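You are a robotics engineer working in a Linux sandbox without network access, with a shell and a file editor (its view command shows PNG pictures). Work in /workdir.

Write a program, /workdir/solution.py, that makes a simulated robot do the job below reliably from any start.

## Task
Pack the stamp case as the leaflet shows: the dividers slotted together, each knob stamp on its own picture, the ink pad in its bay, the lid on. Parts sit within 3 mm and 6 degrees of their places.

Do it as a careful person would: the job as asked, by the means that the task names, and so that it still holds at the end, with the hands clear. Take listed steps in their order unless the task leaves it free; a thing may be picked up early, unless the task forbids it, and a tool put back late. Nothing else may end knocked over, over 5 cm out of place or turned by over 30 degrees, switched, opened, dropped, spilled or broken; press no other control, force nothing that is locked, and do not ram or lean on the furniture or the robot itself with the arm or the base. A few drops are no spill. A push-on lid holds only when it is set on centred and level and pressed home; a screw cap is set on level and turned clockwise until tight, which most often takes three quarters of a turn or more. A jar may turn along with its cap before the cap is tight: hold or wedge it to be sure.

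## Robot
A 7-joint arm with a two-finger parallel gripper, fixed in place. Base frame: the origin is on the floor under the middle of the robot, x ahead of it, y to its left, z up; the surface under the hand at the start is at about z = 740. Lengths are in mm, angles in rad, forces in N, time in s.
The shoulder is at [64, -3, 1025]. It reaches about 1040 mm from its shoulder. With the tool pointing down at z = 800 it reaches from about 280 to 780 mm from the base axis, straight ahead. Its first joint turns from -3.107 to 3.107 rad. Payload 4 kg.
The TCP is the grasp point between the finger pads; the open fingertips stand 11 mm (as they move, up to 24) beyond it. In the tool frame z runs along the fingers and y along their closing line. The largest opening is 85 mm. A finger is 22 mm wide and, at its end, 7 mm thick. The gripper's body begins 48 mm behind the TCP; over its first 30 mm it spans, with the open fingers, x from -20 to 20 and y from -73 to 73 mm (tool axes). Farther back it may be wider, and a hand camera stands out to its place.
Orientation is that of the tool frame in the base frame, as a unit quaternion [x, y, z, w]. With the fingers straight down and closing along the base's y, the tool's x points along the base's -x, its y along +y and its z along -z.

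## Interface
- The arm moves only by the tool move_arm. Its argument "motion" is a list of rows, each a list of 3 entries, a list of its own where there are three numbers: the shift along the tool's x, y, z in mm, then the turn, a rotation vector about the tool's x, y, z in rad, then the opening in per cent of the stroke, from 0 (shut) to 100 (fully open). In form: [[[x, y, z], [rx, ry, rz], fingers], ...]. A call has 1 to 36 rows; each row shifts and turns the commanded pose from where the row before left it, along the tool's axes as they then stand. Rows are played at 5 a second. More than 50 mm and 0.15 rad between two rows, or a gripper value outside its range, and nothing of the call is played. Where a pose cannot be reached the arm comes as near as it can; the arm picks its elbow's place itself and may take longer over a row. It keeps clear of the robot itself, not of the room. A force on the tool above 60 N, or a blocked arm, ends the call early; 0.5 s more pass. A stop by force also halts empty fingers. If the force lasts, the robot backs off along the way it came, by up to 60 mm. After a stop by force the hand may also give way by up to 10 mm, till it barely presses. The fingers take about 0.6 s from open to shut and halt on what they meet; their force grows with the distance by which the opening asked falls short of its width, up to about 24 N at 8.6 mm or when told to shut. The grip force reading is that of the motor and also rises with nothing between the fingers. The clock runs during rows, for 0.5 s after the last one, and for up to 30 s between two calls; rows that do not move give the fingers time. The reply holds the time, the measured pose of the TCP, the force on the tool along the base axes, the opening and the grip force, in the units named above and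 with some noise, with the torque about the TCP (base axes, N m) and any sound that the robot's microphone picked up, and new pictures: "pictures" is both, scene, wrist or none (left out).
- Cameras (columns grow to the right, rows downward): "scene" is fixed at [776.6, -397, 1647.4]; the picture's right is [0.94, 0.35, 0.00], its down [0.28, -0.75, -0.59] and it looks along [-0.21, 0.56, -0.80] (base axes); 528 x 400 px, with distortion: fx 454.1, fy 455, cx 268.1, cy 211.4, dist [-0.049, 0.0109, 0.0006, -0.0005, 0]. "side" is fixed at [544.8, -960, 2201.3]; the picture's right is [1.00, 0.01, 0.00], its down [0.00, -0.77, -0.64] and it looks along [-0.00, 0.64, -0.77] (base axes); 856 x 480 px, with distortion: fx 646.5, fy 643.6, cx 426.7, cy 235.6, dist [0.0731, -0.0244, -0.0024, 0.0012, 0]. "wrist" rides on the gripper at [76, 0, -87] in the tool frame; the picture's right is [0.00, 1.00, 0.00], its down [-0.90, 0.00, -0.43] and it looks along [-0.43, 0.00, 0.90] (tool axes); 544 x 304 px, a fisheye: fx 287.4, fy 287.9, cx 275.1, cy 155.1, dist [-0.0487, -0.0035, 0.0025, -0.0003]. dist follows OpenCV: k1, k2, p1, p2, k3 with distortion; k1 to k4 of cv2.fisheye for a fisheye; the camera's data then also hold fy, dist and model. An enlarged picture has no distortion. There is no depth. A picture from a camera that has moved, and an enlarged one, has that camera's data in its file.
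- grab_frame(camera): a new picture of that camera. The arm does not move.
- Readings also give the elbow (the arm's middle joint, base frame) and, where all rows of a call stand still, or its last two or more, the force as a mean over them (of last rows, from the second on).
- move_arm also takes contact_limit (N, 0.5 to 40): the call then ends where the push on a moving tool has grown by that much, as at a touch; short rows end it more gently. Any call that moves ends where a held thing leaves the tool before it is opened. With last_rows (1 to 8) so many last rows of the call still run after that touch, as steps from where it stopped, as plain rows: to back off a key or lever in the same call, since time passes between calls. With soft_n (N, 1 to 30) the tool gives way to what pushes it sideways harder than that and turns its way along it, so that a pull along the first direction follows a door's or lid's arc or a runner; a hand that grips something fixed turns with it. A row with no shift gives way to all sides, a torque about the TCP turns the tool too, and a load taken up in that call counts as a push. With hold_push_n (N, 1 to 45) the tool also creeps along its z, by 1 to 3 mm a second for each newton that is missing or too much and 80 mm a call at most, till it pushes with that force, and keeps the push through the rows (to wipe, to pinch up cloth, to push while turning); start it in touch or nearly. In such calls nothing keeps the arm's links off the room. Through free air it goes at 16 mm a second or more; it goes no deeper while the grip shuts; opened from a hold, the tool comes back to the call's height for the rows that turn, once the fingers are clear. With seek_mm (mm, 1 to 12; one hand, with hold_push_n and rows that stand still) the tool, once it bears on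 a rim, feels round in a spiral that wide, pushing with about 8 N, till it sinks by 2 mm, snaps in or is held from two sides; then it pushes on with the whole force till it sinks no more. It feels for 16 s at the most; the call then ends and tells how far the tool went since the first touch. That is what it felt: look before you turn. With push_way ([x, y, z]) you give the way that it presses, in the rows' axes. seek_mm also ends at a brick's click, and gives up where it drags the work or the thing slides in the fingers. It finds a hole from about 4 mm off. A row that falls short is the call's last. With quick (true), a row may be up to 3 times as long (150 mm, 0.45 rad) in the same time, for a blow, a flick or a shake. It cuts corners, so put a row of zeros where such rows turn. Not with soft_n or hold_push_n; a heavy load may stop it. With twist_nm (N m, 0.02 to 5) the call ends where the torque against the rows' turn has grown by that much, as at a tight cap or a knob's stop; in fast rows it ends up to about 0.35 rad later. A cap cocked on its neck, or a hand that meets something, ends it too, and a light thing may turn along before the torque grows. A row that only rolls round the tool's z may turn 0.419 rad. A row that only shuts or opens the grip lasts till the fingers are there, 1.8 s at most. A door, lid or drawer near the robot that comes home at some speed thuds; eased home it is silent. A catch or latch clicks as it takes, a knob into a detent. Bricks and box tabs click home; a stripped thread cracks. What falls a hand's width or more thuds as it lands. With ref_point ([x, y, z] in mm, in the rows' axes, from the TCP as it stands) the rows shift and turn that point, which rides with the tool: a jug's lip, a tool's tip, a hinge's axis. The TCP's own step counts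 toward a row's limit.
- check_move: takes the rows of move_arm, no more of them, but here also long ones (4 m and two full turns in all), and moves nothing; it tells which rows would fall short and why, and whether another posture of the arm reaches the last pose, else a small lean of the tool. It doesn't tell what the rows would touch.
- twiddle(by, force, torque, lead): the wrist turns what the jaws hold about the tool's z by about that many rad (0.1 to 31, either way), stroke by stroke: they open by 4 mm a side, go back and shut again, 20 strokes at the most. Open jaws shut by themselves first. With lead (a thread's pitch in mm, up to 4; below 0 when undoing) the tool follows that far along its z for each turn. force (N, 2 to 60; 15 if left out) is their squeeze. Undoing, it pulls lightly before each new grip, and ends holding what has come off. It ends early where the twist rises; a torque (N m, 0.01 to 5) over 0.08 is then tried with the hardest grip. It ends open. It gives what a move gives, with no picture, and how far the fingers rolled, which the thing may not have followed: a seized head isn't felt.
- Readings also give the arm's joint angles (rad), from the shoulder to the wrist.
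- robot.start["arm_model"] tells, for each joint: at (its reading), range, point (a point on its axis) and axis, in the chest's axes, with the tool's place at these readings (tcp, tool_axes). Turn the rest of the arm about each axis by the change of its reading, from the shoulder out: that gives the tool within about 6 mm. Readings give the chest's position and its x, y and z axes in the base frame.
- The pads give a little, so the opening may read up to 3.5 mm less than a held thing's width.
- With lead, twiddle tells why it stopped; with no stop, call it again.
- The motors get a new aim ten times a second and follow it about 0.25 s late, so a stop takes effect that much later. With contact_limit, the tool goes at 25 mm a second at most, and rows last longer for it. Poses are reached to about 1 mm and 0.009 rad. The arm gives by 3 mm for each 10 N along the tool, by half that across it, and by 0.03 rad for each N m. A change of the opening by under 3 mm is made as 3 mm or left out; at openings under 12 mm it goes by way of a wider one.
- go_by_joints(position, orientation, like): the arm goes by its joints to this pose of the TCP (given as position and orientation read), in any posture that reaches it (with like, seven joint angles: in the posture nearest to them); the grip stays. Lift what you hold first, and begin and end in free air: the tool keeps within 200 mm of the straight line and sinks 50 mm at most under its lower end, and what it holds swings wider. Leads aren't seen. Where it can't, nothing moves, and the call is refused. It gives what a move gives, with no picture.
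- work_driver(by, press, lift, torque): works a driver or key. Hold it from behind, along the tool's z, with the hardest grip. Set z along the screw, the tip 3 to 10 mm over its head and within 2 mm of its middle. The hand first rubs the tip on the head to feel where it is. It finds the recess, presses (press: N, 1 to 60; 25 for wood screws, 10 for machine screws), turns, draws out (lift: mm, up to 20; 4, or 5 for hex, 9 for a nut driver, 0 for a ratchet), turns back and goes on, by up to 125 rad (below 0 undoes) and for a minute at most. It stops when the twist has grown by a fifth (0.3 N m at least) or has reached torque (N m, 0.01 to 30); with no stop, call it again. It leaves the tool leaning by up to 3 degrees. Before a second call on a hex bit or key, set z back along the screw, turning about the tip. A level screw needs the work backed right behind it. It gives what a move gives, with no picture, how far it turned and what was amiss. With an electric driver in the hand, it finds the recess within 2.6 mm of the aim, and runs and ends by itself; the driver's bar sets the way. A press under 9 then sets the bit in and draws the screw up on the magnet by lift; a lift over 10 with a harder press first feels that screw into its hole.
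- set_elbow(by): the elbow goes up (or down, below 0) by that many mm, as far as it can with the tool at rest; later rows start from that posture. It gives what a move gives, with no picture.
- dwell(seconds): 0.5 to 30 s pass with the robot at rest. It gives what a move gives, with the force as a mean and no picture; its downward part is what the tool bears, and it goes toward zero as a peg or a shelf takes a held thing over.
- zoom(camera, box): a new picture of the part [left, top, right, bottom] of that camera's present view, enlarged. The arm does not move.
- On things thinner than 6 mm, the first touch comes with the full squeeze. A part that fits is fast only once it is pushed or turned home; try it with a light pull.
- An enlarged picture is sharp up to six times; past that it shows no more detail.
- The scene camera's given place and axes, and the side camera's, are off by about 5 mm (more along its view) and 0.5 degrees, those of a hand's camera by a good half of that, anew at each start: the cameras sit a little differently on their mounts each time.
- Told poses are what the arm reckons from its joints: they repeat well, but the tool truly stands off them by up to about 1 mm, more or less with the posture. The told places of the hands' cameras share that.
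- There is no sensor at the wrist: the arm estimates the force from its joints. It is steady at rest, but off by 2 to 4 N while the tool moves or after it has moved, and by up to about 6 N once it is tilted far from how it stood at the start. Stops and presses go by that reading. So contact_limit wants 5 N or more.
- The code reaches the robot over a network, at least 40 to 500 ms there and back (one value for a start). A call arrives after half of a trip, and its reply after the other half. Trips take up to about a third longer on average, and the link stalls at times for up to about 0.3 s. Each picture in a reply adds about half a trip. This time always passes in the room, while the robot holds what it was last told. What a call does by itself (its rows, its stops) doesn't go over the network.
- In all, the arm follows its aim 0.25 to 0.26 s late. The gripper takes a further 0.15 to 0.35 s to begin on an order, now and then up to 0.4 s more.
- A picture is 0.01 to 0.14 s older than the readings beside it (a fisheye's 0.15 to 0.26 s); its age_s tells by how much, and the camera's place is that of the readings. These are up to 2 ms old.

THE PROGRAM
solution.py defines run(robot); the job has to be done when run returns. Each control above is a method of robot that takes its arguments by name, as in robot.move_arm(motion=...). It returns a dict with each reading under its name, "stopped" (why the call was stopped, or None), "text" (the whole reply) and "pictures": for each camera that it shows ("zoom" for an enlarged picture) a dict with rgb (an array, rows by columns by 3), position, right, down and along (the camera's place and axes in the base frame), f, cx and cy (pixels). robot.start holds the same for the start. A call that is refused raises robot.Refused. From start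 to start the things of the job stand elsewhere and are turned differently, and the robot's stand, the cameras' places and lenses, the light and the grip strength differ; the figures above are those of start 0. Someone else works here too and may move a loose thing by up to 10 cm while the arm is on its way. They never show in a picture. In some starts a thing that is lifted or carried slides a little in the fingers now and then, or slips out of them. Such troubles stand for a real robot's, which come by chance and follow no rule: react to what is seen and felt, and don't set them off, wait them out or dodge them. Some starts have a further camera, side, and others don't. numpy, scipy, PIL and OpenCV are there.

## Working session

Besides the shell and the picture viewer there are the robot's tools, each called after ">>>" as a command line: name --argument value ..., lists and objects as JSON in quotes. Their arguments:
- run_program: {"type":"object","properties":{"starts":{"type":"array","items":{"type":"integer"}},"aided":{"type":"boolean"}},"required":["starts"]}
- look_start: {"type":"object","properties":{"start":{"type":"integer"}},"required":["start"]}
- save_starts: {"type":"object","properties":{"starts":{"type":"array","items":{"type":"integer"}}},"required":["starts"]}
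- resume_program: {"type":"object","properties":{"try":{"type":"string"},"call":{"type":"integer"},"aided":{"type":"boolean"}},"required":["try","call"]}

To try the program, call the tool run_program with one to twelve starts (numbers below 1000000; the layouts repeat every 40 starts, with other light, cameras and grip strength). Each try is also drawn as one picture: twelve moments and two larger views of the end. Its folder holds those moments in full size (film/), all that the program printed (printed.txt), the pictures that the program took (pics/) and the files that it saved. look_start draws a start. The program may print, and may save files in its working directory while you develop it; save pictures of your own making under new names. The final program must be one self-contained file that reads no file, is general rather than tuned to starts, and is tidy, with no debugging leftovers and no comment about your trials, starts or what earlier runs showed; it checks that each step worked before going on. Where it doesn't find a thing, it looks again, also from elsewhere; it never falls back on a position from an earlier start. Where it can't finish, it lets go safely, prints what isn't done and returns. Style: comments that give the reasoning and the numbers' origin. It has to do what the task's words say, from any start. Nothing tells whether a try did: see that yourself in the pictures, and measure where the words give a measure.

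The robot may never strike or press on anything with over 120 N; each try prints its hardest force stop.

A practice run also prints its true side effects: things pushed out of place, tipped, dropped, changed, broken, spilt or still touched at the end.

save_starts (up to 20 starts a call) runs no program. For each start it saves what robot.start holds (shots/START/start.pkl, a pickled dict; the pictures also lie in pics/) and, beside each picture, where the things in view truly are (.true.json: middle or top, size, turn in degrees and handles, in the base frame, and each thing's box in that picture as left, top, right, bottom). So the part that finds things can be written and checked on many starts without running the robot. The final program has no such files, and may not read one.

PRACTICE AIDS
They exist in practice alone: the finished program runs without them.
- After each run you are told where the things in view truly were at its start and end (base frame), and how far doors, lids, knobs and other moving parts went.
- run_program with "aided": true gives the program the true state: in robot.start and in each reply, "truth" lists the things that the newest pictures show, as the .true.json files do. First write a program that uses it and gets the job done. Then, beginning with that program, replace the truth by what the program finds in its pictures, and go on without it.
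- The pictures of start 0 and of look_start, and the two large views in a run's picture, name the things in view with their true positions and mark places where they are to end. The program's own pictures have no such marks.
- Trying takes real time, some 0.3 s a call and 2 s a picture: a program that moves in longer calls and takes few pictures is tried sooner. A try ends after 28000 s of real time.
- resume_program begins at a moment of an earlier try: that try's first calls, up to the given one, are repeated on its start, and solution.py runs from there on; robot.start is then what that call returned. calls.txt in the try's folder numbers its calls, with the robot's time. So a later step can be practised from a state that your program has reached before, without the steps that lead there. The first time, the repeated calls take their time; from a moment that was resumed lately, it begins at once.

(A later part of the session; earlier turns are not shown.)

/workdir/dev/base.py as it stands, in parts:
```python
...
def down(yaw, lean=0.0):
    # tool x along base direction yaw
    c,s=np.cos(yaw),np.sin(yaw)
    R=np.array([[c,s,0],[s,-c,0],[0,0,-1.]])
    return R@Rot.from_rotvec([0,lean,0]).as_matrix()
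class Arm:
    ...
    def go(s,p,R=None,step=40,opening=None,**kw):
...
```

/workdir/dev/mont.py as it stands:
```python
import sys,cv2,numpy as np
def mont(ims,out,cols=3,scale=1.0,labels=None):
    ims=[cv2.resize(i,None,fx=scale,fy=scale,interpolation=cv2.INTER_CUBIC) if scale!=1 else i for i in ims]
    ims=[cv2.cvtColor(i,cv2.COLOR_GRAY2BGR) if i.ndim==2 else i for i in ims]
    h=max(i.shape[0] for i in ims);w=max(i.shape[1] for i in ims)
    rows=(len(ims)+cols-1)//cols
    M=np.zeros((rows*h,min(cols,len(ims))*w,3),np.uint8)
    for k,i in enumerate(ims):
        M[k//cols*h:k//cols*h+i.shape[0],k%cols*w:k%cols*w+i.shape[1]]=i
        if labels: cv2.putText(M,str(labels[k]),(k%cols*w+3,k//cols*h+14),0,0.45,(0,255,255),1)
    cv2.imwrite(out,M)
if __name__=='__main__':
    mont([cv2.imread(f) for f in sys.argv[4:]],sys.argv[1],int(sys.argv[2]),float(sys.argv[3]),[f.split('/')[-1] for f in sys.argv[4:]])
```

```bash
cd /workdir/runs/004_start0; grep -E "^(go|ref)" printed.txt; ls z_*; python3 /workdir/dev/mont.py /workdir/v/a.jpg 2 1.4 z_leaf3.png z_leaf2.png z_leaf1.png z_leaf0.png;  python3 /workdir/dev/mont.py /workdir/v/b.jpg 3 1 z_r*.png z_lid*.png z_st2.png
```

```text
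go [ 520.  250. 1050.] -> [520.9, 249.5, 1049.9] rot err [-0.0003  0.0006 -0.0041] None [0.5, 1.1, 0.2] [-0.389, 0.471, -1.166, 1.644, 0.482, 0.876, 3.063] 2.7
go [ 540. -170.  950.] -> [537.3, -169.4, 949.1] rot err [-0.0082  0.0006  0.0033] None [1.0, 3.1, -0.8] [-0.974, 1.04, -1.508, 1.403, 1.03, 1.602, 3.065] 7.0
go [ 590. -150.  830.] -> [565.6, -159.8, 884.1] rot err [0.027  0.1358 0.1657] None [0.7, 0.8, 0.4] [-0.89, 1.618, -2.161, 1.541, 1.649, 1.995, 3.061] 8.9
refused rack1 307.81268947844006 244.3085133995176 374 is not a number from 0 to 304
refused lid1 325.320215204463 319.44531671200355 449 is not a number from 0 to 304
go [680. -50. 900.] -> [571.1, -154.3, 884.0] rot err [-0.0036 -0.1484  0.1704] None [0.4, 0.3, -0.2] [-0.855, 1.627, -2.18, 1.515, 1.674, 2.025, 3.06] 11.6
refused rack3 308.65416417235207 249.81026116099792 399 is not a number from 0 to 304
refused lid2 325.1355235089495 320.42074708844507 420 is not a number from 0 to 304
go [680. -50. 900.] -> [679.2, -50.2, 900.1] rot err [ 0.004  -0.006   0.0005] None [0.3, 0.8, 0.2] [-0.485, 1.311, -1.644, 0.969, 1.4, 1.778, 1.845] 15.4
go [640.  30. 850.] -> [639.9, 29.9, 850.7] rot err [-0.0059  0.0068 -0.004 ] None [0.3, 1.0, 0.7] [-0.464, 1.368, -1.63, 1.237, 1.391, 1.686, 1.569] 17.4
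refused rack4 271.43480495516894 246.7777086699722 396 is not a number from 0 to 304
refused lid3 455.43054646522074 252.9534271493572 555 is not a number from 0 to 544
go [603. 277. 900.] -> [603.6, 276.7, 899.1] rot err [ 0.0022 -0.0052  0.0005] None [1.7, 0.8, 0.0] [0.038, 1.288, -1.604, 1.03, 1.347, 1.747, 1.265] 21.9
refused case1 276.20265125372345 121.6611365130473 -28 is not a number from 0 to 304
go [603. 277. 900.] -> [602.8, 278.4, 900.2] rot err [-0.0063 -0.0004  0.0058] None [1.4, 3.1, 2.3] [0.042, 1.328, -1.696, 1.026, 1.419, 1.799, 2.82] 26.4
refused case2 274.68771272765696 120.8889161793367 -49 is not a number from 0 to 304
go [500. 174. 830.] -> [500.4, 173.4, 830.2] rot err [-0.0002  0.0003 -0.0034] None [0.5, 3.7, 0.5] [-0.469, 1.473, -1.782, 1.984, 1.6, 1.503, 2.398] 28.8
refused case3 276.9753866542094 255.06170888806832 425 is not a number from 0 to 304
go [350. 270. 830.] -> [350.2, 269.3, 829.1] rot err [ 0.0004 -0.0028 -0.0006] None [0.5, 0.2, 1.6] [-0.103, 1.396, -1.74, 2.456, 1.834, 1.55, 1.552] 31.9
z_leaf0.png
z_leaf1.png
z_leaf2.png
z_leaf3.png
z_lids.png
z_rack2.png
z_racks.png
z_st.png
z_st2.png
z_st3.png
```

View /workdir/v/a.jpg

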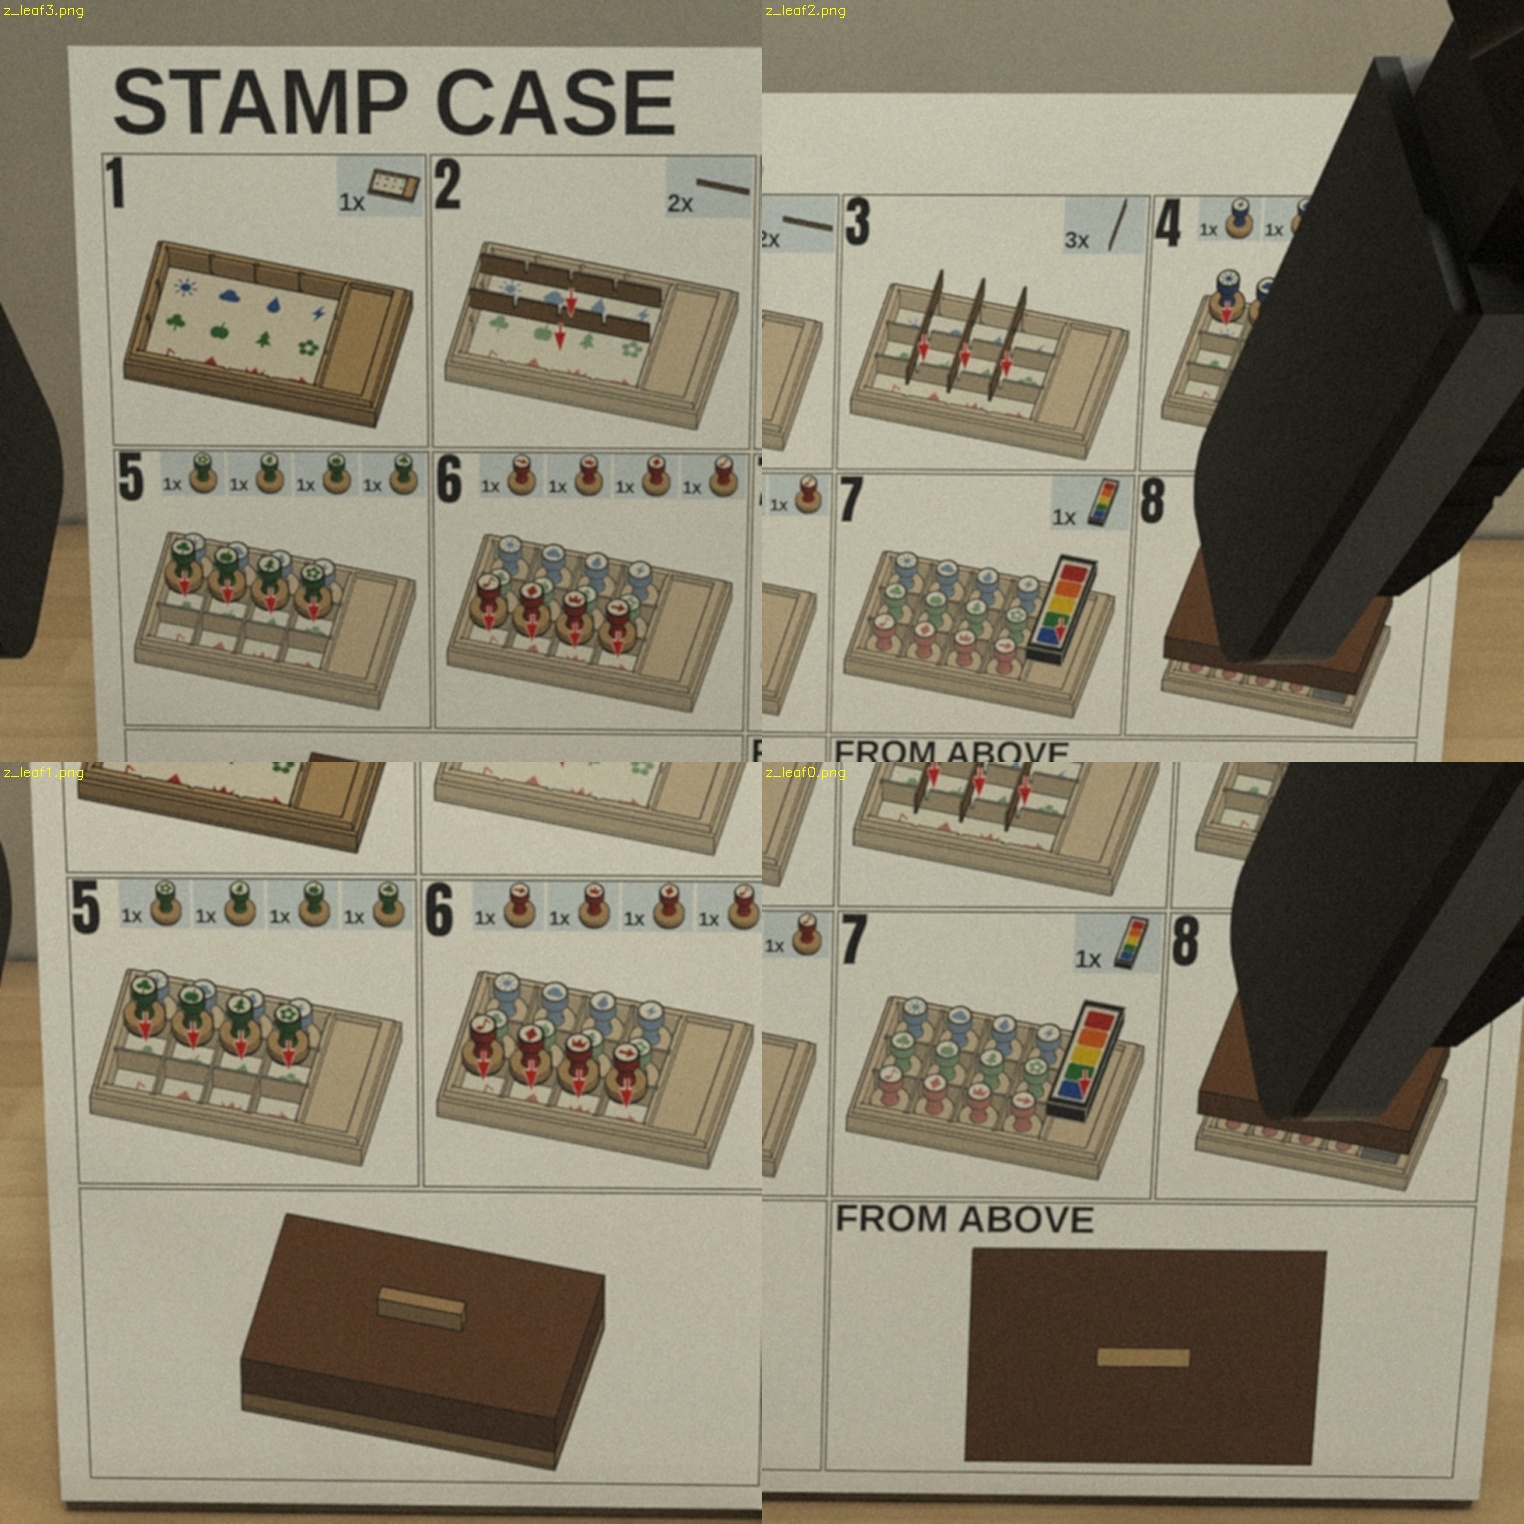

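View /workdir/v/b.jpg

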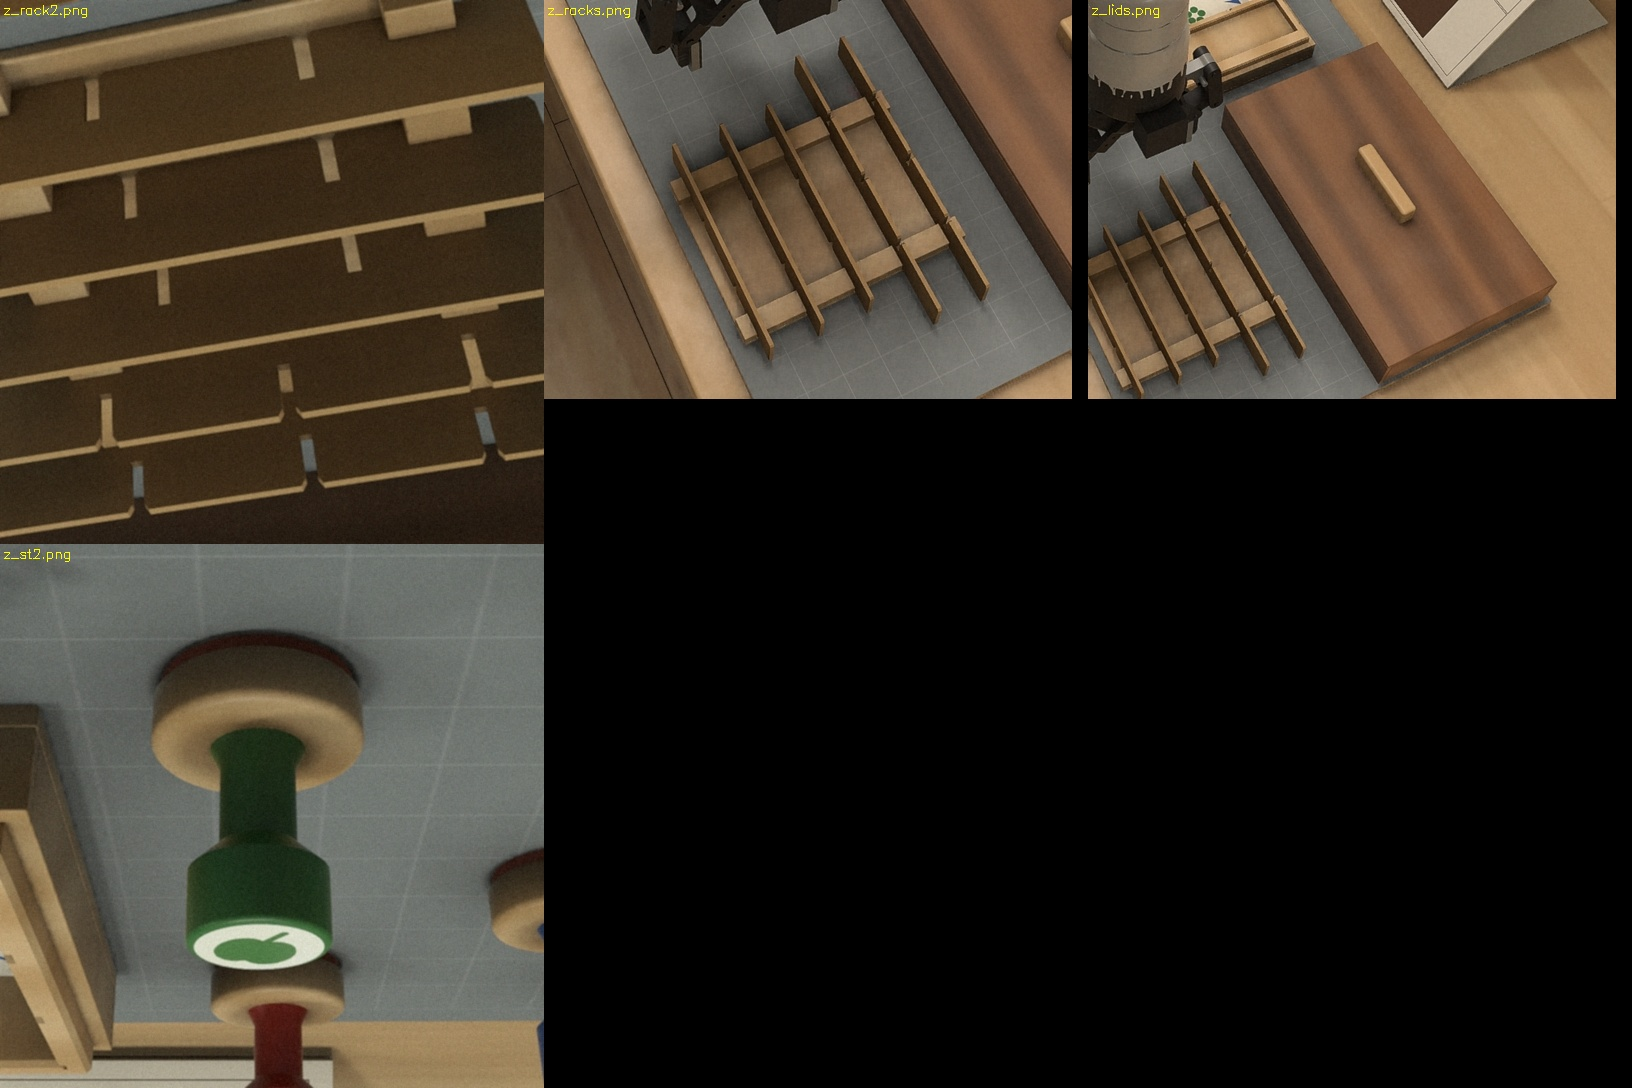

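```bash
cd /workdir && cat >> dev/base.py <<'E'
def proj(pic,P):
    d=np.array(P,float)-pic['position']
    x,y,z=d@pic['right'],d@pic['down'],d@pic['along']
    r=np.hypot(x,y);th=np.arctan2(r,z)
    if pic.get('model')=='fisheye':
        k=pic['dist'];s=th*(1+k[0]*th**2+k[1]*th**4+k[2]*th**6+k[3]*th**8)/r
    else: s=1/z
    return pic['cx']+pic['f']*x*s,pic['cy']+pic['f']*y*s
E
cat dev/base.py > solution.py; cat >> solution.py <<'E'
def run(robot):
    a=Arm(robot)
    R0=down(np.radians(135));p0=np.array([603,277,880.])
    a.go(p0,R0)
    def st(tag,rows,**kw):
        a.last=robot.move_arm(motion=rows,**kw)
        print(tag,np.round(R0.T@(a.p-p0),2),np.round(Rot.from_matrix(R0.T@a.R).as_rotvec()*1000,1),a.last['contact_force'],a.last['time'],a.last['grip_width'],a.last['gripper_force'],a.last['stopped'])
    Z=[0,0,0]
    for i in range(3): st('zero',[[Z,Z,100]])
    for ax in range(3):
        for sg in (1,-1):
            for i in range(6):
                d=[0,0,0];d[ax]=0.3*sg
                st(f't{ax} {sg}',[[d,Z,100]])
    for ax in range(3):
        for sg in (1,-1):
            for i in range(5):
                d=[0,0,0];d[ax]=0.003*sg
                st(f'r{ax} {sg}',[[Z,d,100]])
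    for i in range(3):
        st('down30',[[[0,0,10],Z,100]]*3)
        st('up30',[[[0,0,-10],Z,100]]*3)
    for i in range(2):
        st('down30c',[[[0,0,10],Z,100]]*3,contact_limit=6)
        st('up30',[[[0,0,-10],Z,100]]*3)
    for i in range(3):
        st('x5',[[[5,0,0],Z,100]])
        st('x-5',[[[-5,0,0],Z,100]])
    for o in (60,40,30,20,15,10,5,0,15,20):
        st(f'o{o}',[[Z,Z,o]])
    st('pic',[[Z,Z,20]],pictures='wrist');print(a.last['text']);print({k:(v if k!='rgb' else v.shape) for k,v in a.last['pictures']['wrist'].items()})
    for box in ([0,0,544,304],[100,0,444,304],[200,0,344,304],[100,100,444,200],[250,200,300,250],[250.5,200,280,230]):
        r=robot.zoom(camera='wrist',box=box);print(box,r['text'],{k:(v if k!='rgb' else v.shape) for k,v in r['pictures']['zoom'].items()})
    print(robot.check_move(motion=[[[300,0,0],Z,20],[[0,400,0],Z,20]]))
    print(robot.check_move(motion=[[[30,0,0],Z,20]]))
E
```

```text
(no output)
```

>>> run_program --starts '[0]'

```text
start 0: the program ran to its end; ended at 105 s after 105 calls; force stops 0; side effects: none; picture: runs/005_start0/film.png
truly, at the start (base frame, mm): stamp case middle [603.0, 277.0, 762.0], turned -45.0 degrees; long divider middle [726.0, -10.0, 764.0], turned -45.0 degrees; long divider middle [749.0, 14.0, 764.0], turned -45.0 degrees; short divider middle [656.0, -80.0, 764.0], turned -45.0 degrees; short divider middle [680.0, -57.0, 764.0], turned -45.0 degrees; short divider middle [703.0, -33.0, 764.0], turned -45.0 degrees; sun knob stamp middle [149.0, 426.0, 772.0], turned -39.0 degrees; cloud knob stamp middle [427.0, 461.0, 772.0], turned 41.0 degrees; raindrop knob stamp middle [271.0, 409.0, 772.0], turned -61.0 degrees; lightning knob stamp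 middle [350.0, 532.0, 772.0], turned -143.0 degrees; clover knob stamp middle [459.0, 544.0, 772.0], turned -48.0 degrees; apple knob stamp middle [416.0, 338.0, 772.0], turned 115.0 degrees; spruce knob stamp middle [322.0, 358.0, 772.0], turned -64.0 degrees; blossom knob stamp middle [318.0, 464.0, 772.0], turned 82.0 degrees; note knob stamp middle [194.0, 377.0, 772.0], turned 110.0 degrees; diamond knob stamp middle [527.0, 458.0, 772.0], turned -44.0 degrees
truly, at the end (base frame, mm): stamp case middle [603.0, 277.0, 762.0], turned -45.0 degrees; long divider middle [726.0, -10.0, 764.0], turned -45.0 degrees; long divider middle [749.0, 14.0, 764.0], turned -45.0 degrees; short divider middle [656.0, -80.0, 764.0], turned -45.0 degrees; short divider middle [680.0, -57.0, 764.0], turned -45.0 degrees; short divider middle [703.0, -33.0, 764.0], turned -45.0 degrees; sun knob stamp middle [149.0, 426.0, 772.0], turned -39.0 degrees; cloud knob stamp middle [427.0, 461.0, 772.0], turned 41.0 degrees; raindrop knob stamp middle [271.0, 409.0, 772.0], turned -61.0 degrees; lightning knob stamp middle [350.0, 532.0, 772.0], turned -143.0 degrees; clover knob stamp middle [459.0, 544.0, 772.0], turned -48.0 degrees; apple knob stamp middle [416.0, 338.0, 772.0], turned 115.0 degrees; spruce knob stamp middle [322.0, 358.0, 772.0], turned -64.0 degrees; blossom knob stamp middle [318.0, 464.0, 772.0], turned 82.0 degrees; note knob stamp middle [194.0, 377.0, 772.0], turned 110.0 degrees; diamond knob stamp middle [527.0, 458.0, 772.0], turned -44.0 degrees
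, -0.0003]), 'model': 'fisheye', 'age_s': 0.218, 'rgb': (304, 544, 3)}
[0, 0, 544, 304] 0.44 times; it has an f, cx and cy of its own {'position': array([547.9, 329.9, 966.2]), 'right': array([ 7.096e-01,  7.046e-01, -2.000e-04]), 'down': array([ 0.6354, -0.6398,  0.4323]), 'along': array([ 0.3044, -0.3069, -0.9018]), 'f': 126.9, 'cx': 271.8, 'cy': 271.8, 'age_s': 0.227, 'rgb': (544, 544, 3)}
[100, 0, 444, 304] 1.15 times; it has an f, cx and cy of its own {'position': array([547.9, 329.9, 966.2]), 'right': array([ 7.096e-01,  7.046e-01, -2.000e-04]), 'down': array([ 0.6354, -0.6398,  0.4323]), 'along': array([ 0.3045, -0.3069, -0.9018]), 'f': 331.8, 'cx': 278.9, 'cy': 278.4, 'age_s': 0.214, 'rgb': (544, 544, 3)}
[200, 0, 344, 304] 1.54 times; it has an f, cx and cy of its own {'position': array([547.9, 329.9, 966.2]), 'right': array([ 7.096e-01,  7.046e-01, -2.000e-04]), 'down': array([ 0.6354, -0.6398,  0.4323]), 'along': array([ 0.3044, -0.3069, -0.9018]), 'f': 443.6, 'cx': 277.7, 'cy': 278.8, 'age_s': 0.243, 'rgb': (544, 544, 3)}
[100, 100, 444, 200] 1.33 times; it has an f, cx and cy of its own {'position': array([547.9, 329.9, 966.2]), 'right': array([ 7.096e-01,  7.046e-01, -2.000e-04]), 'down': array([ 0.6354, -0.6398,  0.4323]), 'along': array([ 0.3045, -0.3069, -0.9018]), 'f': 382.2, 'cx': 278.5, 'cy': 280.2, 'age_s': 0.23, 'rgb': (544, 544, 3)}
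[250, 200, 300, 250] 7.06 times; it has an f, cx and cy of its own {'position': array([547.9, 329.9, 966.2]), 'right': array([ 7.096e-01,  7.046e-01, -2.000e-04]), 'down': array([ 0.6354, -0.6398,  0.4323]), 'along': array([ 0.3044, -0.3069, -0.9018]), 'f': 2029.3, 'cx': 272.8, 'cy': -238.5, 'age_s': 0.236, 'rgb': (544, 544, 3)}
[250.5, 200, 280, 230] 7.06 times; it has an f, cx and cy of its own {'position': array([547.9, 329.9, 966.2]), 'right': array([ 7.096e-01,  7.046e-01, -2.000e-04]), 'down': array([ 0.6354, -0.6398,  0.4323]), 'along': array([ 0.3045, -0.3069, -0.9018]), 'f': 2029.3, 'cx': 343.5, 'cy': -160.0, 'age_s': 0.233, 'rgb': (544, 544, 3)}
{'stopped': None, 'text': 'would fall short: row 2 (row 2: joint 4 at its end (1 is at the shoulder); short by 271.0 mm and 0.0 rad; no clear posture reaches the last pose from here)', 'would fall short': 'row 2 (row 2: joint 4 at its end (1 is at the shoulder); short by 271.0 mm and 0.0 rad; no clear posture reaches the last pose from here)', 'pictures': {}}
{'stopped': None, 'text': 'every row is in reach', 'every row is in reach': '', 'pictures': {}}
```

```bash
cd /workdir; head -n -7 $(ls -d runs/* | tail -1)/printed.txt | cut -c1-330
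```

```text
go [603. 277. 880.] -> [602.7, 277.7, 880.8] rot err [ 0.006   0.004  -0.0058] None [0.5, 1.6, -1.1] [0.531, 0.853, 0.133, 1.082, -0.108, 1.218, 1.957] 3.2
zero [-0.28 -0.28  0.2 ] [ 6.  4. -4.] [0.9, 2.4, -0.8] 4.9 85.3 0.1 None
zero [-0.21 -0.21  0.2 ] [ 6.   4.  -5.8] [0.9, 2.4, -0.9] 5.8 85.3 0.0 None
zero [-0.14 -0.14  0.1 ] [ 6.   4.  -5.8] [0.9, 2.4, -0.8] 6.7 85.3 0.1 None
t0 1 [-0.14 -0.14  0.2 ] [ 6.   4.  -5.8] [1.0, 2.3, -0.8] 7.6 85.3 0.1 None
t0 1 [ 0.71  0.28 -0.2 ] [ 6.   4.  -5.8] [1.1, 1.6, -0.4] 8.5 85.3 0.1 None
t0 1 [0.57 0.14 0.  ] [ 6.   4.  -5.8] [1.1, 1.6, -0.3] 9.4 85.3 0.1 None
t0 1 [ 0.99 -0.71  0.4 ] [ 6.   4.  -5.8] [1.4, 2.3, 0.6] 10.3 85.3 0.2 None
t0 1 [ 0.99 -0.57  0.1 ] [ 6.   4.  -5.8] [1.3, 2.2, 0.4] 11.3 85.3 0.1 None
t0 1 [ 2.47 -0.21  0.1 ] [ 6.   4.  -5.8] [1.0, 1.7, 0.2] 12.2 85.3 0.0 None
t0 -1 [ 2.26 -0.28  0.2 ] [ 6.   4.  -5.8] [1.1, 1.7, 0.2] 13.1 85.3 0.1 None
t0 -1 [ 0.99 -0.85  0.2 ] [ 6.   4.  -5.8] [0.9, 1.6, 0.6] 14.0 85.3 0.1 None
t0 -1 [ 1.2  -0.78  0.1 ] [ 6.   4.  -5.8] [0.9, 1.6, 0.6] 14.9 85.3 0.1 None
t0 -1 [0.71 0.28 0.1 ] [ 6.   4.  -5.8] [0.3, 2.1, 0.0] 15.8 85.3 0.0 None
t0 -1 [-0.21 -0.35  0.5 ] [ 6.   4.  -5.8] [-0.5, 2.2, 0.1] 16.8 85.3 0.0 None
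t0 -1 [-0.07 -0.21  0.3 ] [ 6.   4.  -5.8] [-0.5, 2.3, 0.1] 17.7 85.3 0.0 None
t1 1 [-0.07 -0.21  0.4 ] [ 6.   4.  -5.8] [-0.5, 2.3, 0.1] 18.6 85.3 0.0 None
t1 1 [-0.07 -0.21  0.4 ] [ 6.   4.  -5.8] [-0.4, 2.3, 0.1] 19.5 85.3 0.1 None
t1 1 [-0.57  0.85  0.  ] [ 6.   4.  -5.8] [0.7, 1.6, -0.1] 20.4 85.3 0.0 None
t1 1 [0.14 0.99 0.2 ] [ 6.  4. -4.] [-0.1, 1.9, 0.2] 21.5 85.3 0.1 None
t1 1 [0.28 1.13 0.4 ] [ 6.   4.  -5.8] [-0.1, 1.7, -0.2] 22.4 85.3 0.0 None
t1 1 [ 0.07  2.19 -0.2 ] [ 6.   4.  -5.8] [-0.9, 1.9, -0.5] 23.3 85.3 0.0 None
t1 -1 [0.14 0.99 0.5 ] [ 6.   4.  -5.8] [0.3, 3.0, -0.4] 24.2 85.3 0.2 None
t1 -1 [0.   1.13 0.2 ] [ 6.   4.  -5.8] [0.3, 3.0, -0.4] 25.1 85.3 0.2 None
t1 -1 [0.   1.13 0.3 ] [ 6.   4.  -5.8] [0.3, 3.0, -0.4] 26.1 85.3 0.1 None
t1 -1 [0.   1.13 0.3 ] [ 6.   4.  -5.8] [0.2, 3.0, -0.4] 27.0 85.3 0.1 None
t1 -1 [-0.21 -0.35  0.4 ] [ 6.   4.  -5.8] [0.5, 2.7, 0.5] 27.9 85.3 0.1 None
t1 -1 [-0.14 -0.28  0.4 ] [ 6.   4.  -5.8] [0.5, 2.8, 0.5] 28.8 85.3 0.1 None
t2 1 [-0.14 -0.28  0.4 ] [ 6.   4.  -5.8] [0.5, 2.7, 0.5] 29.8 85.3 0.1 None
t2 1 [-0.07 -0.21  0.4 ] [ 6.   4.  -5.8] [0.5, 2.7, 0.5] 30.7 85.3 0.1 None
t2 1 [-0.14 -0.14  1.3 ] [ 6.   4.  -5.8] [1.0, 2.8, 0.9] 31.6 85.3 0.0 None
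t2 1 [-0.21 -0.07  1.3 ] [ 6.   4.  -5.8] [1.0, 2.9, 0.9] 32.5 85.3 0.2 None
t2 1 [-0.21 -0.07  1.3 ] [ 6.   4.  -5.8] [1.1, 2.8, 0.9] 33.4 85.3 0.1 None
t2 1 [-0.07 -0.21  2.4 ] [ 6.   4.  -5.8] [1.8, 1.6, 0.9] 34.4 85.3 0.1 None
t2 -1 [-0.07 -0.07  1.5 ] [ 6.   4.  -5.8] [1.7, 1.2, 0.8] 35.3 85.3 0.0 None
t2 -1 [-0.   -0.14  1.5 ] [ 6.   4.  -5.8] [1.8, 1.2, 0.8] 36.2 85.3 0.1 None
t2 -1 [-0.   -0.14  1.5 ] [ 6.   4.  -5.8] [1.8, 1.3, 0.7] 37.1 85.3 0.1 None
t2 -1 [-0.35 -0.21  0.6 ] [ 6.   4.  -5.8] [1.1, 0.7, 1.3] 38.0 85.3 0.1 None
t2 -1 [-0.28 -0.28  0.6 ] [ 6.   4.  -5.8] [1.1, 0.8, 1.4] 39.0 85.3 0.2 None
t2 -1 [-0.35 -0.35  0.6 ] [ 6.   4.  -5.8] [1.1, 0.7, 1.3] 40.0 85.3 0.2 None
r0 1 [-0.35 -0.35  0.6 ] [ 6.   4.  -5.8] [1.1, 0.8, 1.4] 40.9 85.3 0.0 None
r0 1 [-0.28 -0.28  0.6 ] [ 6.   4.  -5.8] [1.0, 0.8, 1.4] 41.8 85.3 0.0 None
r0 1 [-0.35 -0.35  0.6 ] [ 6.   4.  -5.8] [1.1, 0.8, 1.4] 42.7 85.3 0.0 None
r0 1 [-0.07 -0.07  0.4 ] [16.3 -2.4  3.1] [2.7, 2.2, 0.9] 43.6 85.3 0.1 None
r0 1 [-0.07 -0.07  0.3 ] [16.3 -2.4  3.1] [2.6, 2.2, 1.0] 44.6 85.3 0.2 None
r0 -1 [-0.07 -0.07  0.3 ] [16.3 -2.4  3.1] [2.6, 2.3, 1.0] 45.5 85.3 0.0 None
r0 -1 [-0.07 -0.07  0.3 ] [16.3 -2.4  3.1] [2.6, 2.2, 0.9] 46.6 85.3 0.1 None
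r0 -1 [-0.49 -0.07  0.5 ] [9.7 2.5 3.1] [2.2, 1.6, -0.3] 47.7 85.3 0.1 None
r0 -1 [0.35 0.07 0.4 ] [9.7 2.5 3.1] [1.9, 1.1, -0.3] 48.6 85.3 0.0 None
r0 -1 [ 0.57 -0.28  0.6 ] [ 1.1 -2.6  3.1] [1.8, 1.0, 0.2] 49.5 85.3 0.1 None
r1 1 [0.42 0.   0.3 ] [ 1.1 -2.6  3.1] [1.9, 1.0, 0.2] 50.5 85.3 0.0 None
r1 1 [ 0.14 -0.14  0.4 ] [-2.2  5.2  3.1] [1.3, 1.9, 0.6] 51.4 85.3 0.1 None
r1 1 [ 0.21 -0.07  0.3 ] [-4.   6.   3.1] [1.5, 1.9, 0.7] 52.4 85.3 0.1 None
r1 1 [0.14 0.14 0.2 ] [5.7 8.5 3.1] [0.9, 1.7, 0.3] 53.3 85.3 0.0 None
r1 1 [ 0.21 -0.07  0.5 ] [ 2.4 16.3  3.1] [0.9, 1.6, 0.6] 54.2 85.3 0.1 None
r1 -1 [ 0.14 -0.    0.3 ] [ 2.4 16.3  3.1] [0.8, 1.6, 0.6] 55.1 85.3 0.2 None
r1 -1 [0.21 0.07 0.2 ] [5.7 8.5 3.1] [0.4, 1.9, -0.4] 56.0 85.3 0.0 None
r1 -1 [ 0.21 -0.07  0.4 ] [5.7 8.5 3.1] [0.4, 2.0, -0.5] 56.9 85.3 0.0 None
r1 -1 [ 0.14 -0.    0.3 ] [5.7 8.5 3.1] [0.3, 1.9, -0.5] 57.8 85.3 0.0 None
r1 -1 [ 0.57 -0.14  0.4 ] [ 1.8 -0.8  3.1] [0.6, 1.8, -0.8] 58.8 85.3 0.0 None
r2 1 [ 0.35 -0.07  0.2 ] [-0.8 -1.8  3.1] [0.6, 1.9, -0.9] 59.7 85.3 0.0 None
r2 1 [ 0.35 -0.07  0.3 ] [ 1.8 -0.8  3.1] [0.6, 1.9, -0.8] 60.6 85.3 0.0 None
r2 1 [ 0.35 -0.07  0.3 ] [ 1.8 -0.8 11.3] [0.7, 1.3, -0.5] 61.5 85.3 0.1 None
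r2 1 [ 0.35 -0.07  0.3 ] [ 1.8 -0.8 11.3] [0.6, 1.3, -0.4] 62.5 85.3 0.1 None
r2 1 [ 0.35 -0.07  0.3 ] [ 1.8 -0.8 11.3] [0.6, 1.3, -0.5] 63.4 85.3 0.1 None
r2 -1 [ 0.35 -0.07  0.3 ] [ 1.8 -0.8 11.3] [0.7, 1.3, -0.5] 64.3 85.3 0.0 None
r2 -1 [ 0.35 -0.07  0.3 ] [ 1.8 -0.8 11.3] [0.6, 1.3, -0.4] 65.2 85.3 0.0 None
r2 -1 [ 0.35 -0.07  0.3 ] [ 1.8 -0.8  3.1] [1.1, 1.3, -0.3] 66.1 85.3 0.1 None
r2 -1 [ 0.35 -0.07  0.3 ] [ 1.8 -0.8  3.1] [1.1, 1.3, -0.2] 67.0 85.3 0.0 None
r2 -1 [ 0.35 -0.07  0.3 ] [ 1.8 -0.8  3.1] [1.1, 1.3, -0.2] 67.9 85.3 0.1 None
down30 [ 0.42 -0.42 30.8 ] [ 1.8 -0.8  3.1] [0.0, 1.1, 1.5] 69.2 85.3 0.1 None
up30 [ 0.14 -0.28  0.  ] [ 1.8 -0.8  3.1] [0.5, 2.4, -1.1] 70.5 85.3 0.0 None
down30 [ 0.42 -0.28 30.3 ] [ 1.8 -0.8  3.1] [0.8, 2.0, 1.7] 71.8 85.3 0.0 None
up30 [ 0.14 -0.14  0.1 ] [ 1.8 -0.8  3.1] [1.5, 2.7, 0.0] 73.1 85.3 0.1 None
down30 [ 0.28 -0.28 30.8 ] [ 1.8 -0.8  3.1] [0.8, 2.0, 0.5] 74.5 85.3 0.0 None
up30 [0.07 0.07 0.  ] [-0.8 -1.8  3.1] [1.3, 1.6, -0.7] 75.8 85.3 0.0 None
down30c [ 0.64 -0.35 30.1 ] [ 1.8 -0.8  3.1] [-0.9, 1.6, 2.3] 77.8 85.3 0.0 None
up30 [ 0.07 -0.07  0.5 ] [-0.8 -1.8  3.1] [2.5, 2.4, 0.2] 79.1 85.3 0.1 None
down30c [ 0.14 -0.42 30.3 ] [ 1.8 -0.8  3.1] [0.9, 2.5, 0.8] 81.1 85.3 0.1 None
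up30 [ 0.14 -0.28  0.1 ] [-0.8 -1.8  3.1] [0.5, 3.2, -1.8] 82.4 85.3 0.1 None
x5 [ 4.88 -0.21  0.1 ] [ 0.3 -4.5  3.1] [1.7, 2.3, -0.7] 83.3 85.3 0.0 None
x-5 [ 0.35 -0.35  0.3 ] [ 1.8 -0.8  3.1] [-0.5, 2.7, -1.2] 84.2 85.3 0.1 None
x5 [ 4.88 -0.49  0.1 ] [ 0.3 -4.5  3.1] [2.5, 2.3, 0.5] 85.1 85.3 0.0 None
x-5 [ 0.49 -0.35  0.3 ] [ 1.8 -0.8  3.1] [1.7, 3.4, 0.6] 86.0 85.3 0.1 None
x5 [ 4.81 -0.42  0.2 ] [ 0.3 -4.5  3.1] [3.3, 1.4, 1.4] 87.0 85.3 0.1 None
x-5 [ 0.35 -0.49  0.5 ] [ 1.8 -0.8  3.1] [2.7, 1.8, 0.5] 88.0 85.3 0.0 None
o60 [ 0.35 -0.49  0.5 ] [ 1.8 -0.8  3.1] [2.6, 1.8, 0.6] 89.3 51.2 0.1 None
o40 [ 0.42 -0.42  0.5 ] [ 1.8 -0.8  3.1] [2.7, 1.8, 0.5] 90.7 34.0 0.1 None
o30 [ 0.35 -0.49  0.5 ] [ 1.8 -0.8  3.1] [2.6, 1.8, 0.6] 92.0 25.2 0.1 None
o20 [ 0.42 -0.42  0.5 ] [ 1.8 -0.8  3.1] [2.6, 1.9, 0.5] 93.3 17.2 0.0 None
o15 [ 0.35 -0.49  0.5 ] [ 1.8 -0.8  3.1] [2.6, 1.8, 0.5] 94.4 13.2 0.0 None
o10 [ 0.35 -0.49  0.5 ] [ 1.8 -0.8  3.1] [2.5, 1.8, 0.5] 95.7 8.4 0.0 None
o5 [ 0.35 -0.49  0.5 ] [ 1.8 -0.8  3.1] [2.6, 1.8, 0.5] 97.6 4.3 0.0 None
o0 [ 0.42 -0.42  0.5 ] [ 1.8 -0.8  3.1] [2.5, 1.8, 0.5] 98.8 0.0 19.3 None
o15 [ 0.42 -0.42  0.5 ] [ 1.8 -0.8  3.1] [2.6, 1.8, 0.5] 100.1 12.7 0.1 None
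o20 [ 0.35 -0.49  0.5 ] [ 1.8 -0.8  3.1] [2.6, 1.7, 0.6] 101.4 16.8 0.0 None
pic [ 0.42 -0.42  0.5 ] [ 1.8 -0.8  3.1] [2.6, 1.9, 0.6] 102.3 16.8 0.0 None
time: 102.3
position: [602.4, 277.0, 879.5]
orientation: [0.384, 0.923, -0.001, 0.0]
contact_force: [2.6, 1.9, 0.6]
mean force: [2.58, 1.83, 0.53]
wrist_torque: [-0.46, 0.53, -0.03]
grip_width: 16.8
gripper_force: 0.0
joint angles: [0.536, 0.85, 0.143, 1.094, -0.112, 1.206, 1.951]
elbow: [334.9, 157.1, 1302.0]
joints allow a turn about the tool's z of: [5.585, -1.571]
chest position: [0.1, -0.0, 1024.9]
chest axes: [[1.0, 0.0, 0.0], [0.0, 1.0, 0.0], [0.0, 0.0, 1.0]]
{'position': array([547.9, 329.9, 966.2]), 'right': array([ 7.096e-01,  7.046e-01, -2.000e-04]), 'down': array([ 0.6354, -0.6398,  0.4323]), 'along': array([ 0.3045, -0.3068, -0.9018]), 'f': 287.4, 'cx': 275.1, 'cy': 155.1, 'fy': 287.9, 'dist': array([-0.0487, -0.0035,  0.0025, -0.0003]), 'model': 'fisheye', 'age_s': 0.218, 'rgb
[0, 0, 544, 304] 0.44 times; it has an f, cx and cy of its own {'position': array([547.9, 329.9, 966.2]), 'right': array([ 7.096e-01,  7.046e-01, -2.000e-04]), 'down': array([ 0.6354, -0.6398,  0.4323]), 'along': array([ 0.3044, -0.3069, -0.9018]), 'f': 126.9, 'cx': 271.8, 'cy': 271.8, 'age_s': 0.227, 'rgb': (544, 544, 3)}
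```

```bash
cd /workdir
cat > dev/base.py <<'E'
import numpy as np, cv2, pickle, time
from scipy.spatial.transform import Rotation as Rot
def wrap(a): return (a+np.pi)%(2*np.pi)-np.pi
def rot(v): return Rot.from_rotvec(v).as_matrix()
def rotvec(R): return Rot.from_matrix(R).as_rotvec()
def down(yaw, lean=0.0):
    c,s=np.cos(yaw),np.sin(yaw)
    R=np.array([[c,s,0],[s,-c,0],[0,0,-1.]])
    return R@rot([0,lean,0])
def polar(p,R):
    az=np.arctan2(p[1],p[0]-60);r=np.hypot(p[1],p[0]-60)
    ax=np.cross([0,0,-1],R[:,2]);n=np.linalg.norm(ax)
    t=ax*(np.arctan2(n,-R[2,2])/n if n>1e-9 else 1)
    x=rot(-t)@R[:,0]
    return np.array([az,r,p[2],wrap(np.arctan2(x[1],x[0])-az),t[0],t[1]])
def unpolar(q):
    return np.array([60+q[1]*np.cos(q[0]),q[1]*np.sin(q[0]),q[2]]),rot([q[4],q[5],0])@down(q[0]+q[3])
def proj(pic,P):
    d=np.array(P,float)-pic['position']
    x,y,z=d@pic['right'],d@pic['down'],d@pic['along']
    r=np.hypot(x,y);th=np.arctan2(r,z)
    if pic.get('model')=='fisheye':
        k=pic['dist'];s=th*(1+k[0]*th**2+k[1]*th**4+k[2]*th**6+k[3]*th**8)/r
    else: s=1/z
    return np.stack([pic['cx']+pic['f']*x*s,pic['cy']+pic.get('fy',pic['f'])*y*s],-1)
class Arm:
    def __init__(s,robot):
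        s.r=robot; s.last=robot.start; s.open=100; s.n=0; s.cp,s.cR=s.p,s.R
        w=robot.start['pictures']['wrist']; s.w={k:v for k,v in w.items() if k!='rgb'}
        for k in('right','down','along'): s.w[k]=s.R.T@w[k]
        s.w['position']=s.R.T@(w['position']-s.p)
        s.pics=[]
    @property
    def p(s): return np.array(s.last['position'],float)
    @property
    def R(s): return Rot.from_quat(s.last['orientation']).as_matrix()
    def go(s,p,R=None,step=40,opening=None,quiet=True,**kw):
        if opening is not None: s.open=opening
        if R is None: R=s.cR
        p=np.array(p,float)
        q0,q1=polar(s.cp,s.cR),polar(p,R)
        n=1
        while True:
            P=[unpolar(q0+(q1-q0)*i/n) for i in range(n+1)]
            rows=[[(a[1].T@(b[0]-a[0])).tolist(),rotvec(a[1].T@b[1]).tolist(),s.open] for a,b in zip(P,P[1:])]
            if max(np.linalg.norm(r[0]) for r in rows)<=step and max(np.linalg.norm(r[1]) for r in rows)<0.145: break
            n+=1
        rows+=[[[0,0,0],[0,0,0],s.open]]*2
        for i in range(0,len(rows),36):
            s.last=s.r.move_arm(motion=rows[i:i+36],**kw)
            if s.last['stopped']: break
        s.cp,s.cR=p,R
        bad=s.last['stopped'] or np.linalg.norm(s.p-p)>3
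        if bad or not quiet: print('go',np.round(p,1),'->',s.last['position'],s.last['stopped'],s.last['contact_force'],s.last['joint angles'],s.last['time'])
        if bad: s.cp,s.cR=s.p,s.R
        return s.last
    def zoom(s,tag,P,h):
        u,v=proj(s.w,s.R.T@(np.array(P,float)-s.p))
        u=np.clip(u,h,544-h);hv=min(h,152);v=np.clip(v,hv,304-hv)
        return s.box(tag,[int(u-h),int(v-hv),int(u+h),int(v+hv)])
    def box(s,tag,box):
        pic=s.r.zoom(camera='wrist',box=box)['pictures']['zoom'] if box else s.r.grab_frame(camera='wrist')['pictures']['wrist']
        pic.update(tag=tag,tp=s.p,tR=s.R,q=s.last['joint angles'],grip=s.last['grip_width']);s.pics.append(pic);return pic
    def dump(s): pickle.dump(s.pics,open('pics.pkl','wb'))
E
cat dev/base.py > solution.py; cat >> solution.py <<'E'
def run(robot):
    a=Arm(robot)
    C=np.array([603,277,751.]);Rc=rot([0,0,-np.pi/4])
    def over(P,yaw,z,off=0,lean=0):
        R=down(np.radians(yaw),lean);a.go(np.array([P[0],P[1],z])+down(np.radians(yaw))[:,0]*off,R)
    for yaw in (180,135,90,45,0,-45,-90,-135):
        over(C+Rc@[-25,0,0],yaw,900,-10)
        a.zoom(f'card{yaw}',C+Rc@[-25,0,0],125)
        if yaw%90:
            a.box(f'case{yaw}',[80,0,464,304])
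            if yaw==135:a.box('raw',None)
            for n,L in enumerate([(-110,60),(-110,-60),(110,60),(110,-60),(-25,68),(-25,-68),(-118,0),(66,0)]):
                a.zoom(f'det{yaw}_{n}',C+Rc@[L[0],L[1],22],48)
    over(C,-135,850,150,-0.3);a.zoom('caseside',C+Rc@[100,-70,10],60);a.zoom('caseside2',C+Rc@[-25,70,10],40)
    a.go(a.p+[0,0,60])
    P=np.array([485,215,765.])
    for yaw in (-110,-20,70,160):
        over(P,yaw,860,20);a.zoom(f'pad{yaw}',P,120)
    P=np.array([703,-33,770.])
    for yaw in (135,45,-45,-135):
        over(P,yaw,880,-10);a.zoom(f'rack{yaw}',P,165);a.zoom(f'rackd{yaw}',[726,-10,770],50)
    P=np.array([810,75,790.])
    for yaw,Q in ((-135,(720,20)),(-45,(730,0)),(45,(720,100)),(135,(700,160))):
        over(Q,yaw,930);a.box(f'lid{yaw}',[60,0,484,304]);a.zoom(f'lidd{yaw}',P,60)
    over((500,200),135,930)
    for o in (100,60,30,15,0):
        a.go(a.cp,opening=o);a.box(f'fing{o}',[172,104,372,304])
    a.box('fing0z',[235,170,315,250])
    a.dump()
E
```

```text
(no output)
```

>>> run_program --starts '[0]'

```text
start 0: the program ran to its end; ended at 94 s after 101 calls; force stops 0; side effects: none; picture: runs/006_start0/film.png
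truly, at the start (base frame, mm): stamp case middle [603.0, 277.0, 762.0], turned -45.0 degrees; long divider middle [726.0, -10.0, 764.0], turned -45.0 degrees; long divider middle [749.0, 14.0, 764.0], turned -45.0 degrees; short divider middle [656.0, -80.0, 764.0], turned -45.0 degrees; short divider middle [680.0, -57.0, 764.0], turned -45.0 degrees; short divider middle [703.0, -33.0, 764.0], turned -45.0 degrees; sun knob stamp middle [149.0, 426.0, 772.0], turned -39.0 degrees; cloud knob stamp middle [427.0, 461.0, 772.0], turned 41.0 degrees; raindrop knob stamp middle [271.0, 409.0, 772.0], turned -61.0 degrees; lightning knob stamp middle [350.0, 532.0, 772.0], turned -143.0 degrees; clover knob stamp middle [459.0, 544.0, 772.0], turned -48.0 degrees; apple knob stamp middle [416.0, 338.0, 772.0], turned 115.0 degrees; spruce knob stamp middle [322.0, 358.0, 772.0], turned -64.0 degrees; blossom knob stamp middle [318.0, 464.0, 772.0], turned 82.0 degrees; note knob stamp middle [194.0, 377.0, 772.0], turned 110.0 degrees; diamond knob stamp middle [527.0, 458.0, 772.0], turned -44.0 degrees
truly, at the end (base frame, mm): stamp case middle [603.0, 277.0, 762.0], turned -45.0 degrees; long divider middle [726.0, -10.0, 764.0], turned -45.0 degrees; long divider middle [749.0, 14.0, 764.0], turned -45.0 degrees; short divider middle [656.0, -80.0, 764.0], turned -45.0 degrees; short divider middle [680.0, -57.0, 764.0], turned -45.0 degrees; short divider middle [703.0, -33.0, 764.0], turned -45.0 degrees; sun knob stamp middle [149.0, 426.0, 772.0], turned -39.0 degrees; cloud knob stamp middle [427.0, 461.0, 772.0], turned 41.0 degrees; raindrop knob stamp middle [271.0, 409.0, 772.0], turned -61.0 degrees; lightning knob stamp middle [350.0, 532.0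, 772.0], turned -143.0 degrees; clover knob stamp middle [459.0, 544.0, 772.0], turned -48.0 degrees; apple knob stamp middle [416.0, 338.0, 772.0], turned 115.0 degrees; spruce knob stamp middle [322.0, 358.0, 772.0], turned -64.0 degrees; blossom knob stamp middle [318.0, 464.0, 772.0], turned 82.0 degrees; note knob stamp middle [194.0, 377.0, 772.0], turned 110.0 degrees; diamond knob stamp middle [527.0, 458.0, 772.0], turned -44.0 degrees
```

```bash
cd /workdir; cat > /tmp/c.py <<'E'
import sys;sys.path.insert(0,'/workdir/dev')
from base import *;from mont import mont
P={p['tag']:p for p in pickle.load(open('runs/006_start0/pics.pkl','rb'))}
t=sys.argv[3:]
mont([P[k]['rgb'][:,:,::-1] for k in t],'v/a.jpg',int(sys.argv[1]),float(sys.argv[2]),t)
E
python3 /tmp/c.py 3 1 case45 det45_0 det45_3 det45_5 det45_7 caseside caseside2 pad70 fing0
```

```text
(no output)
```

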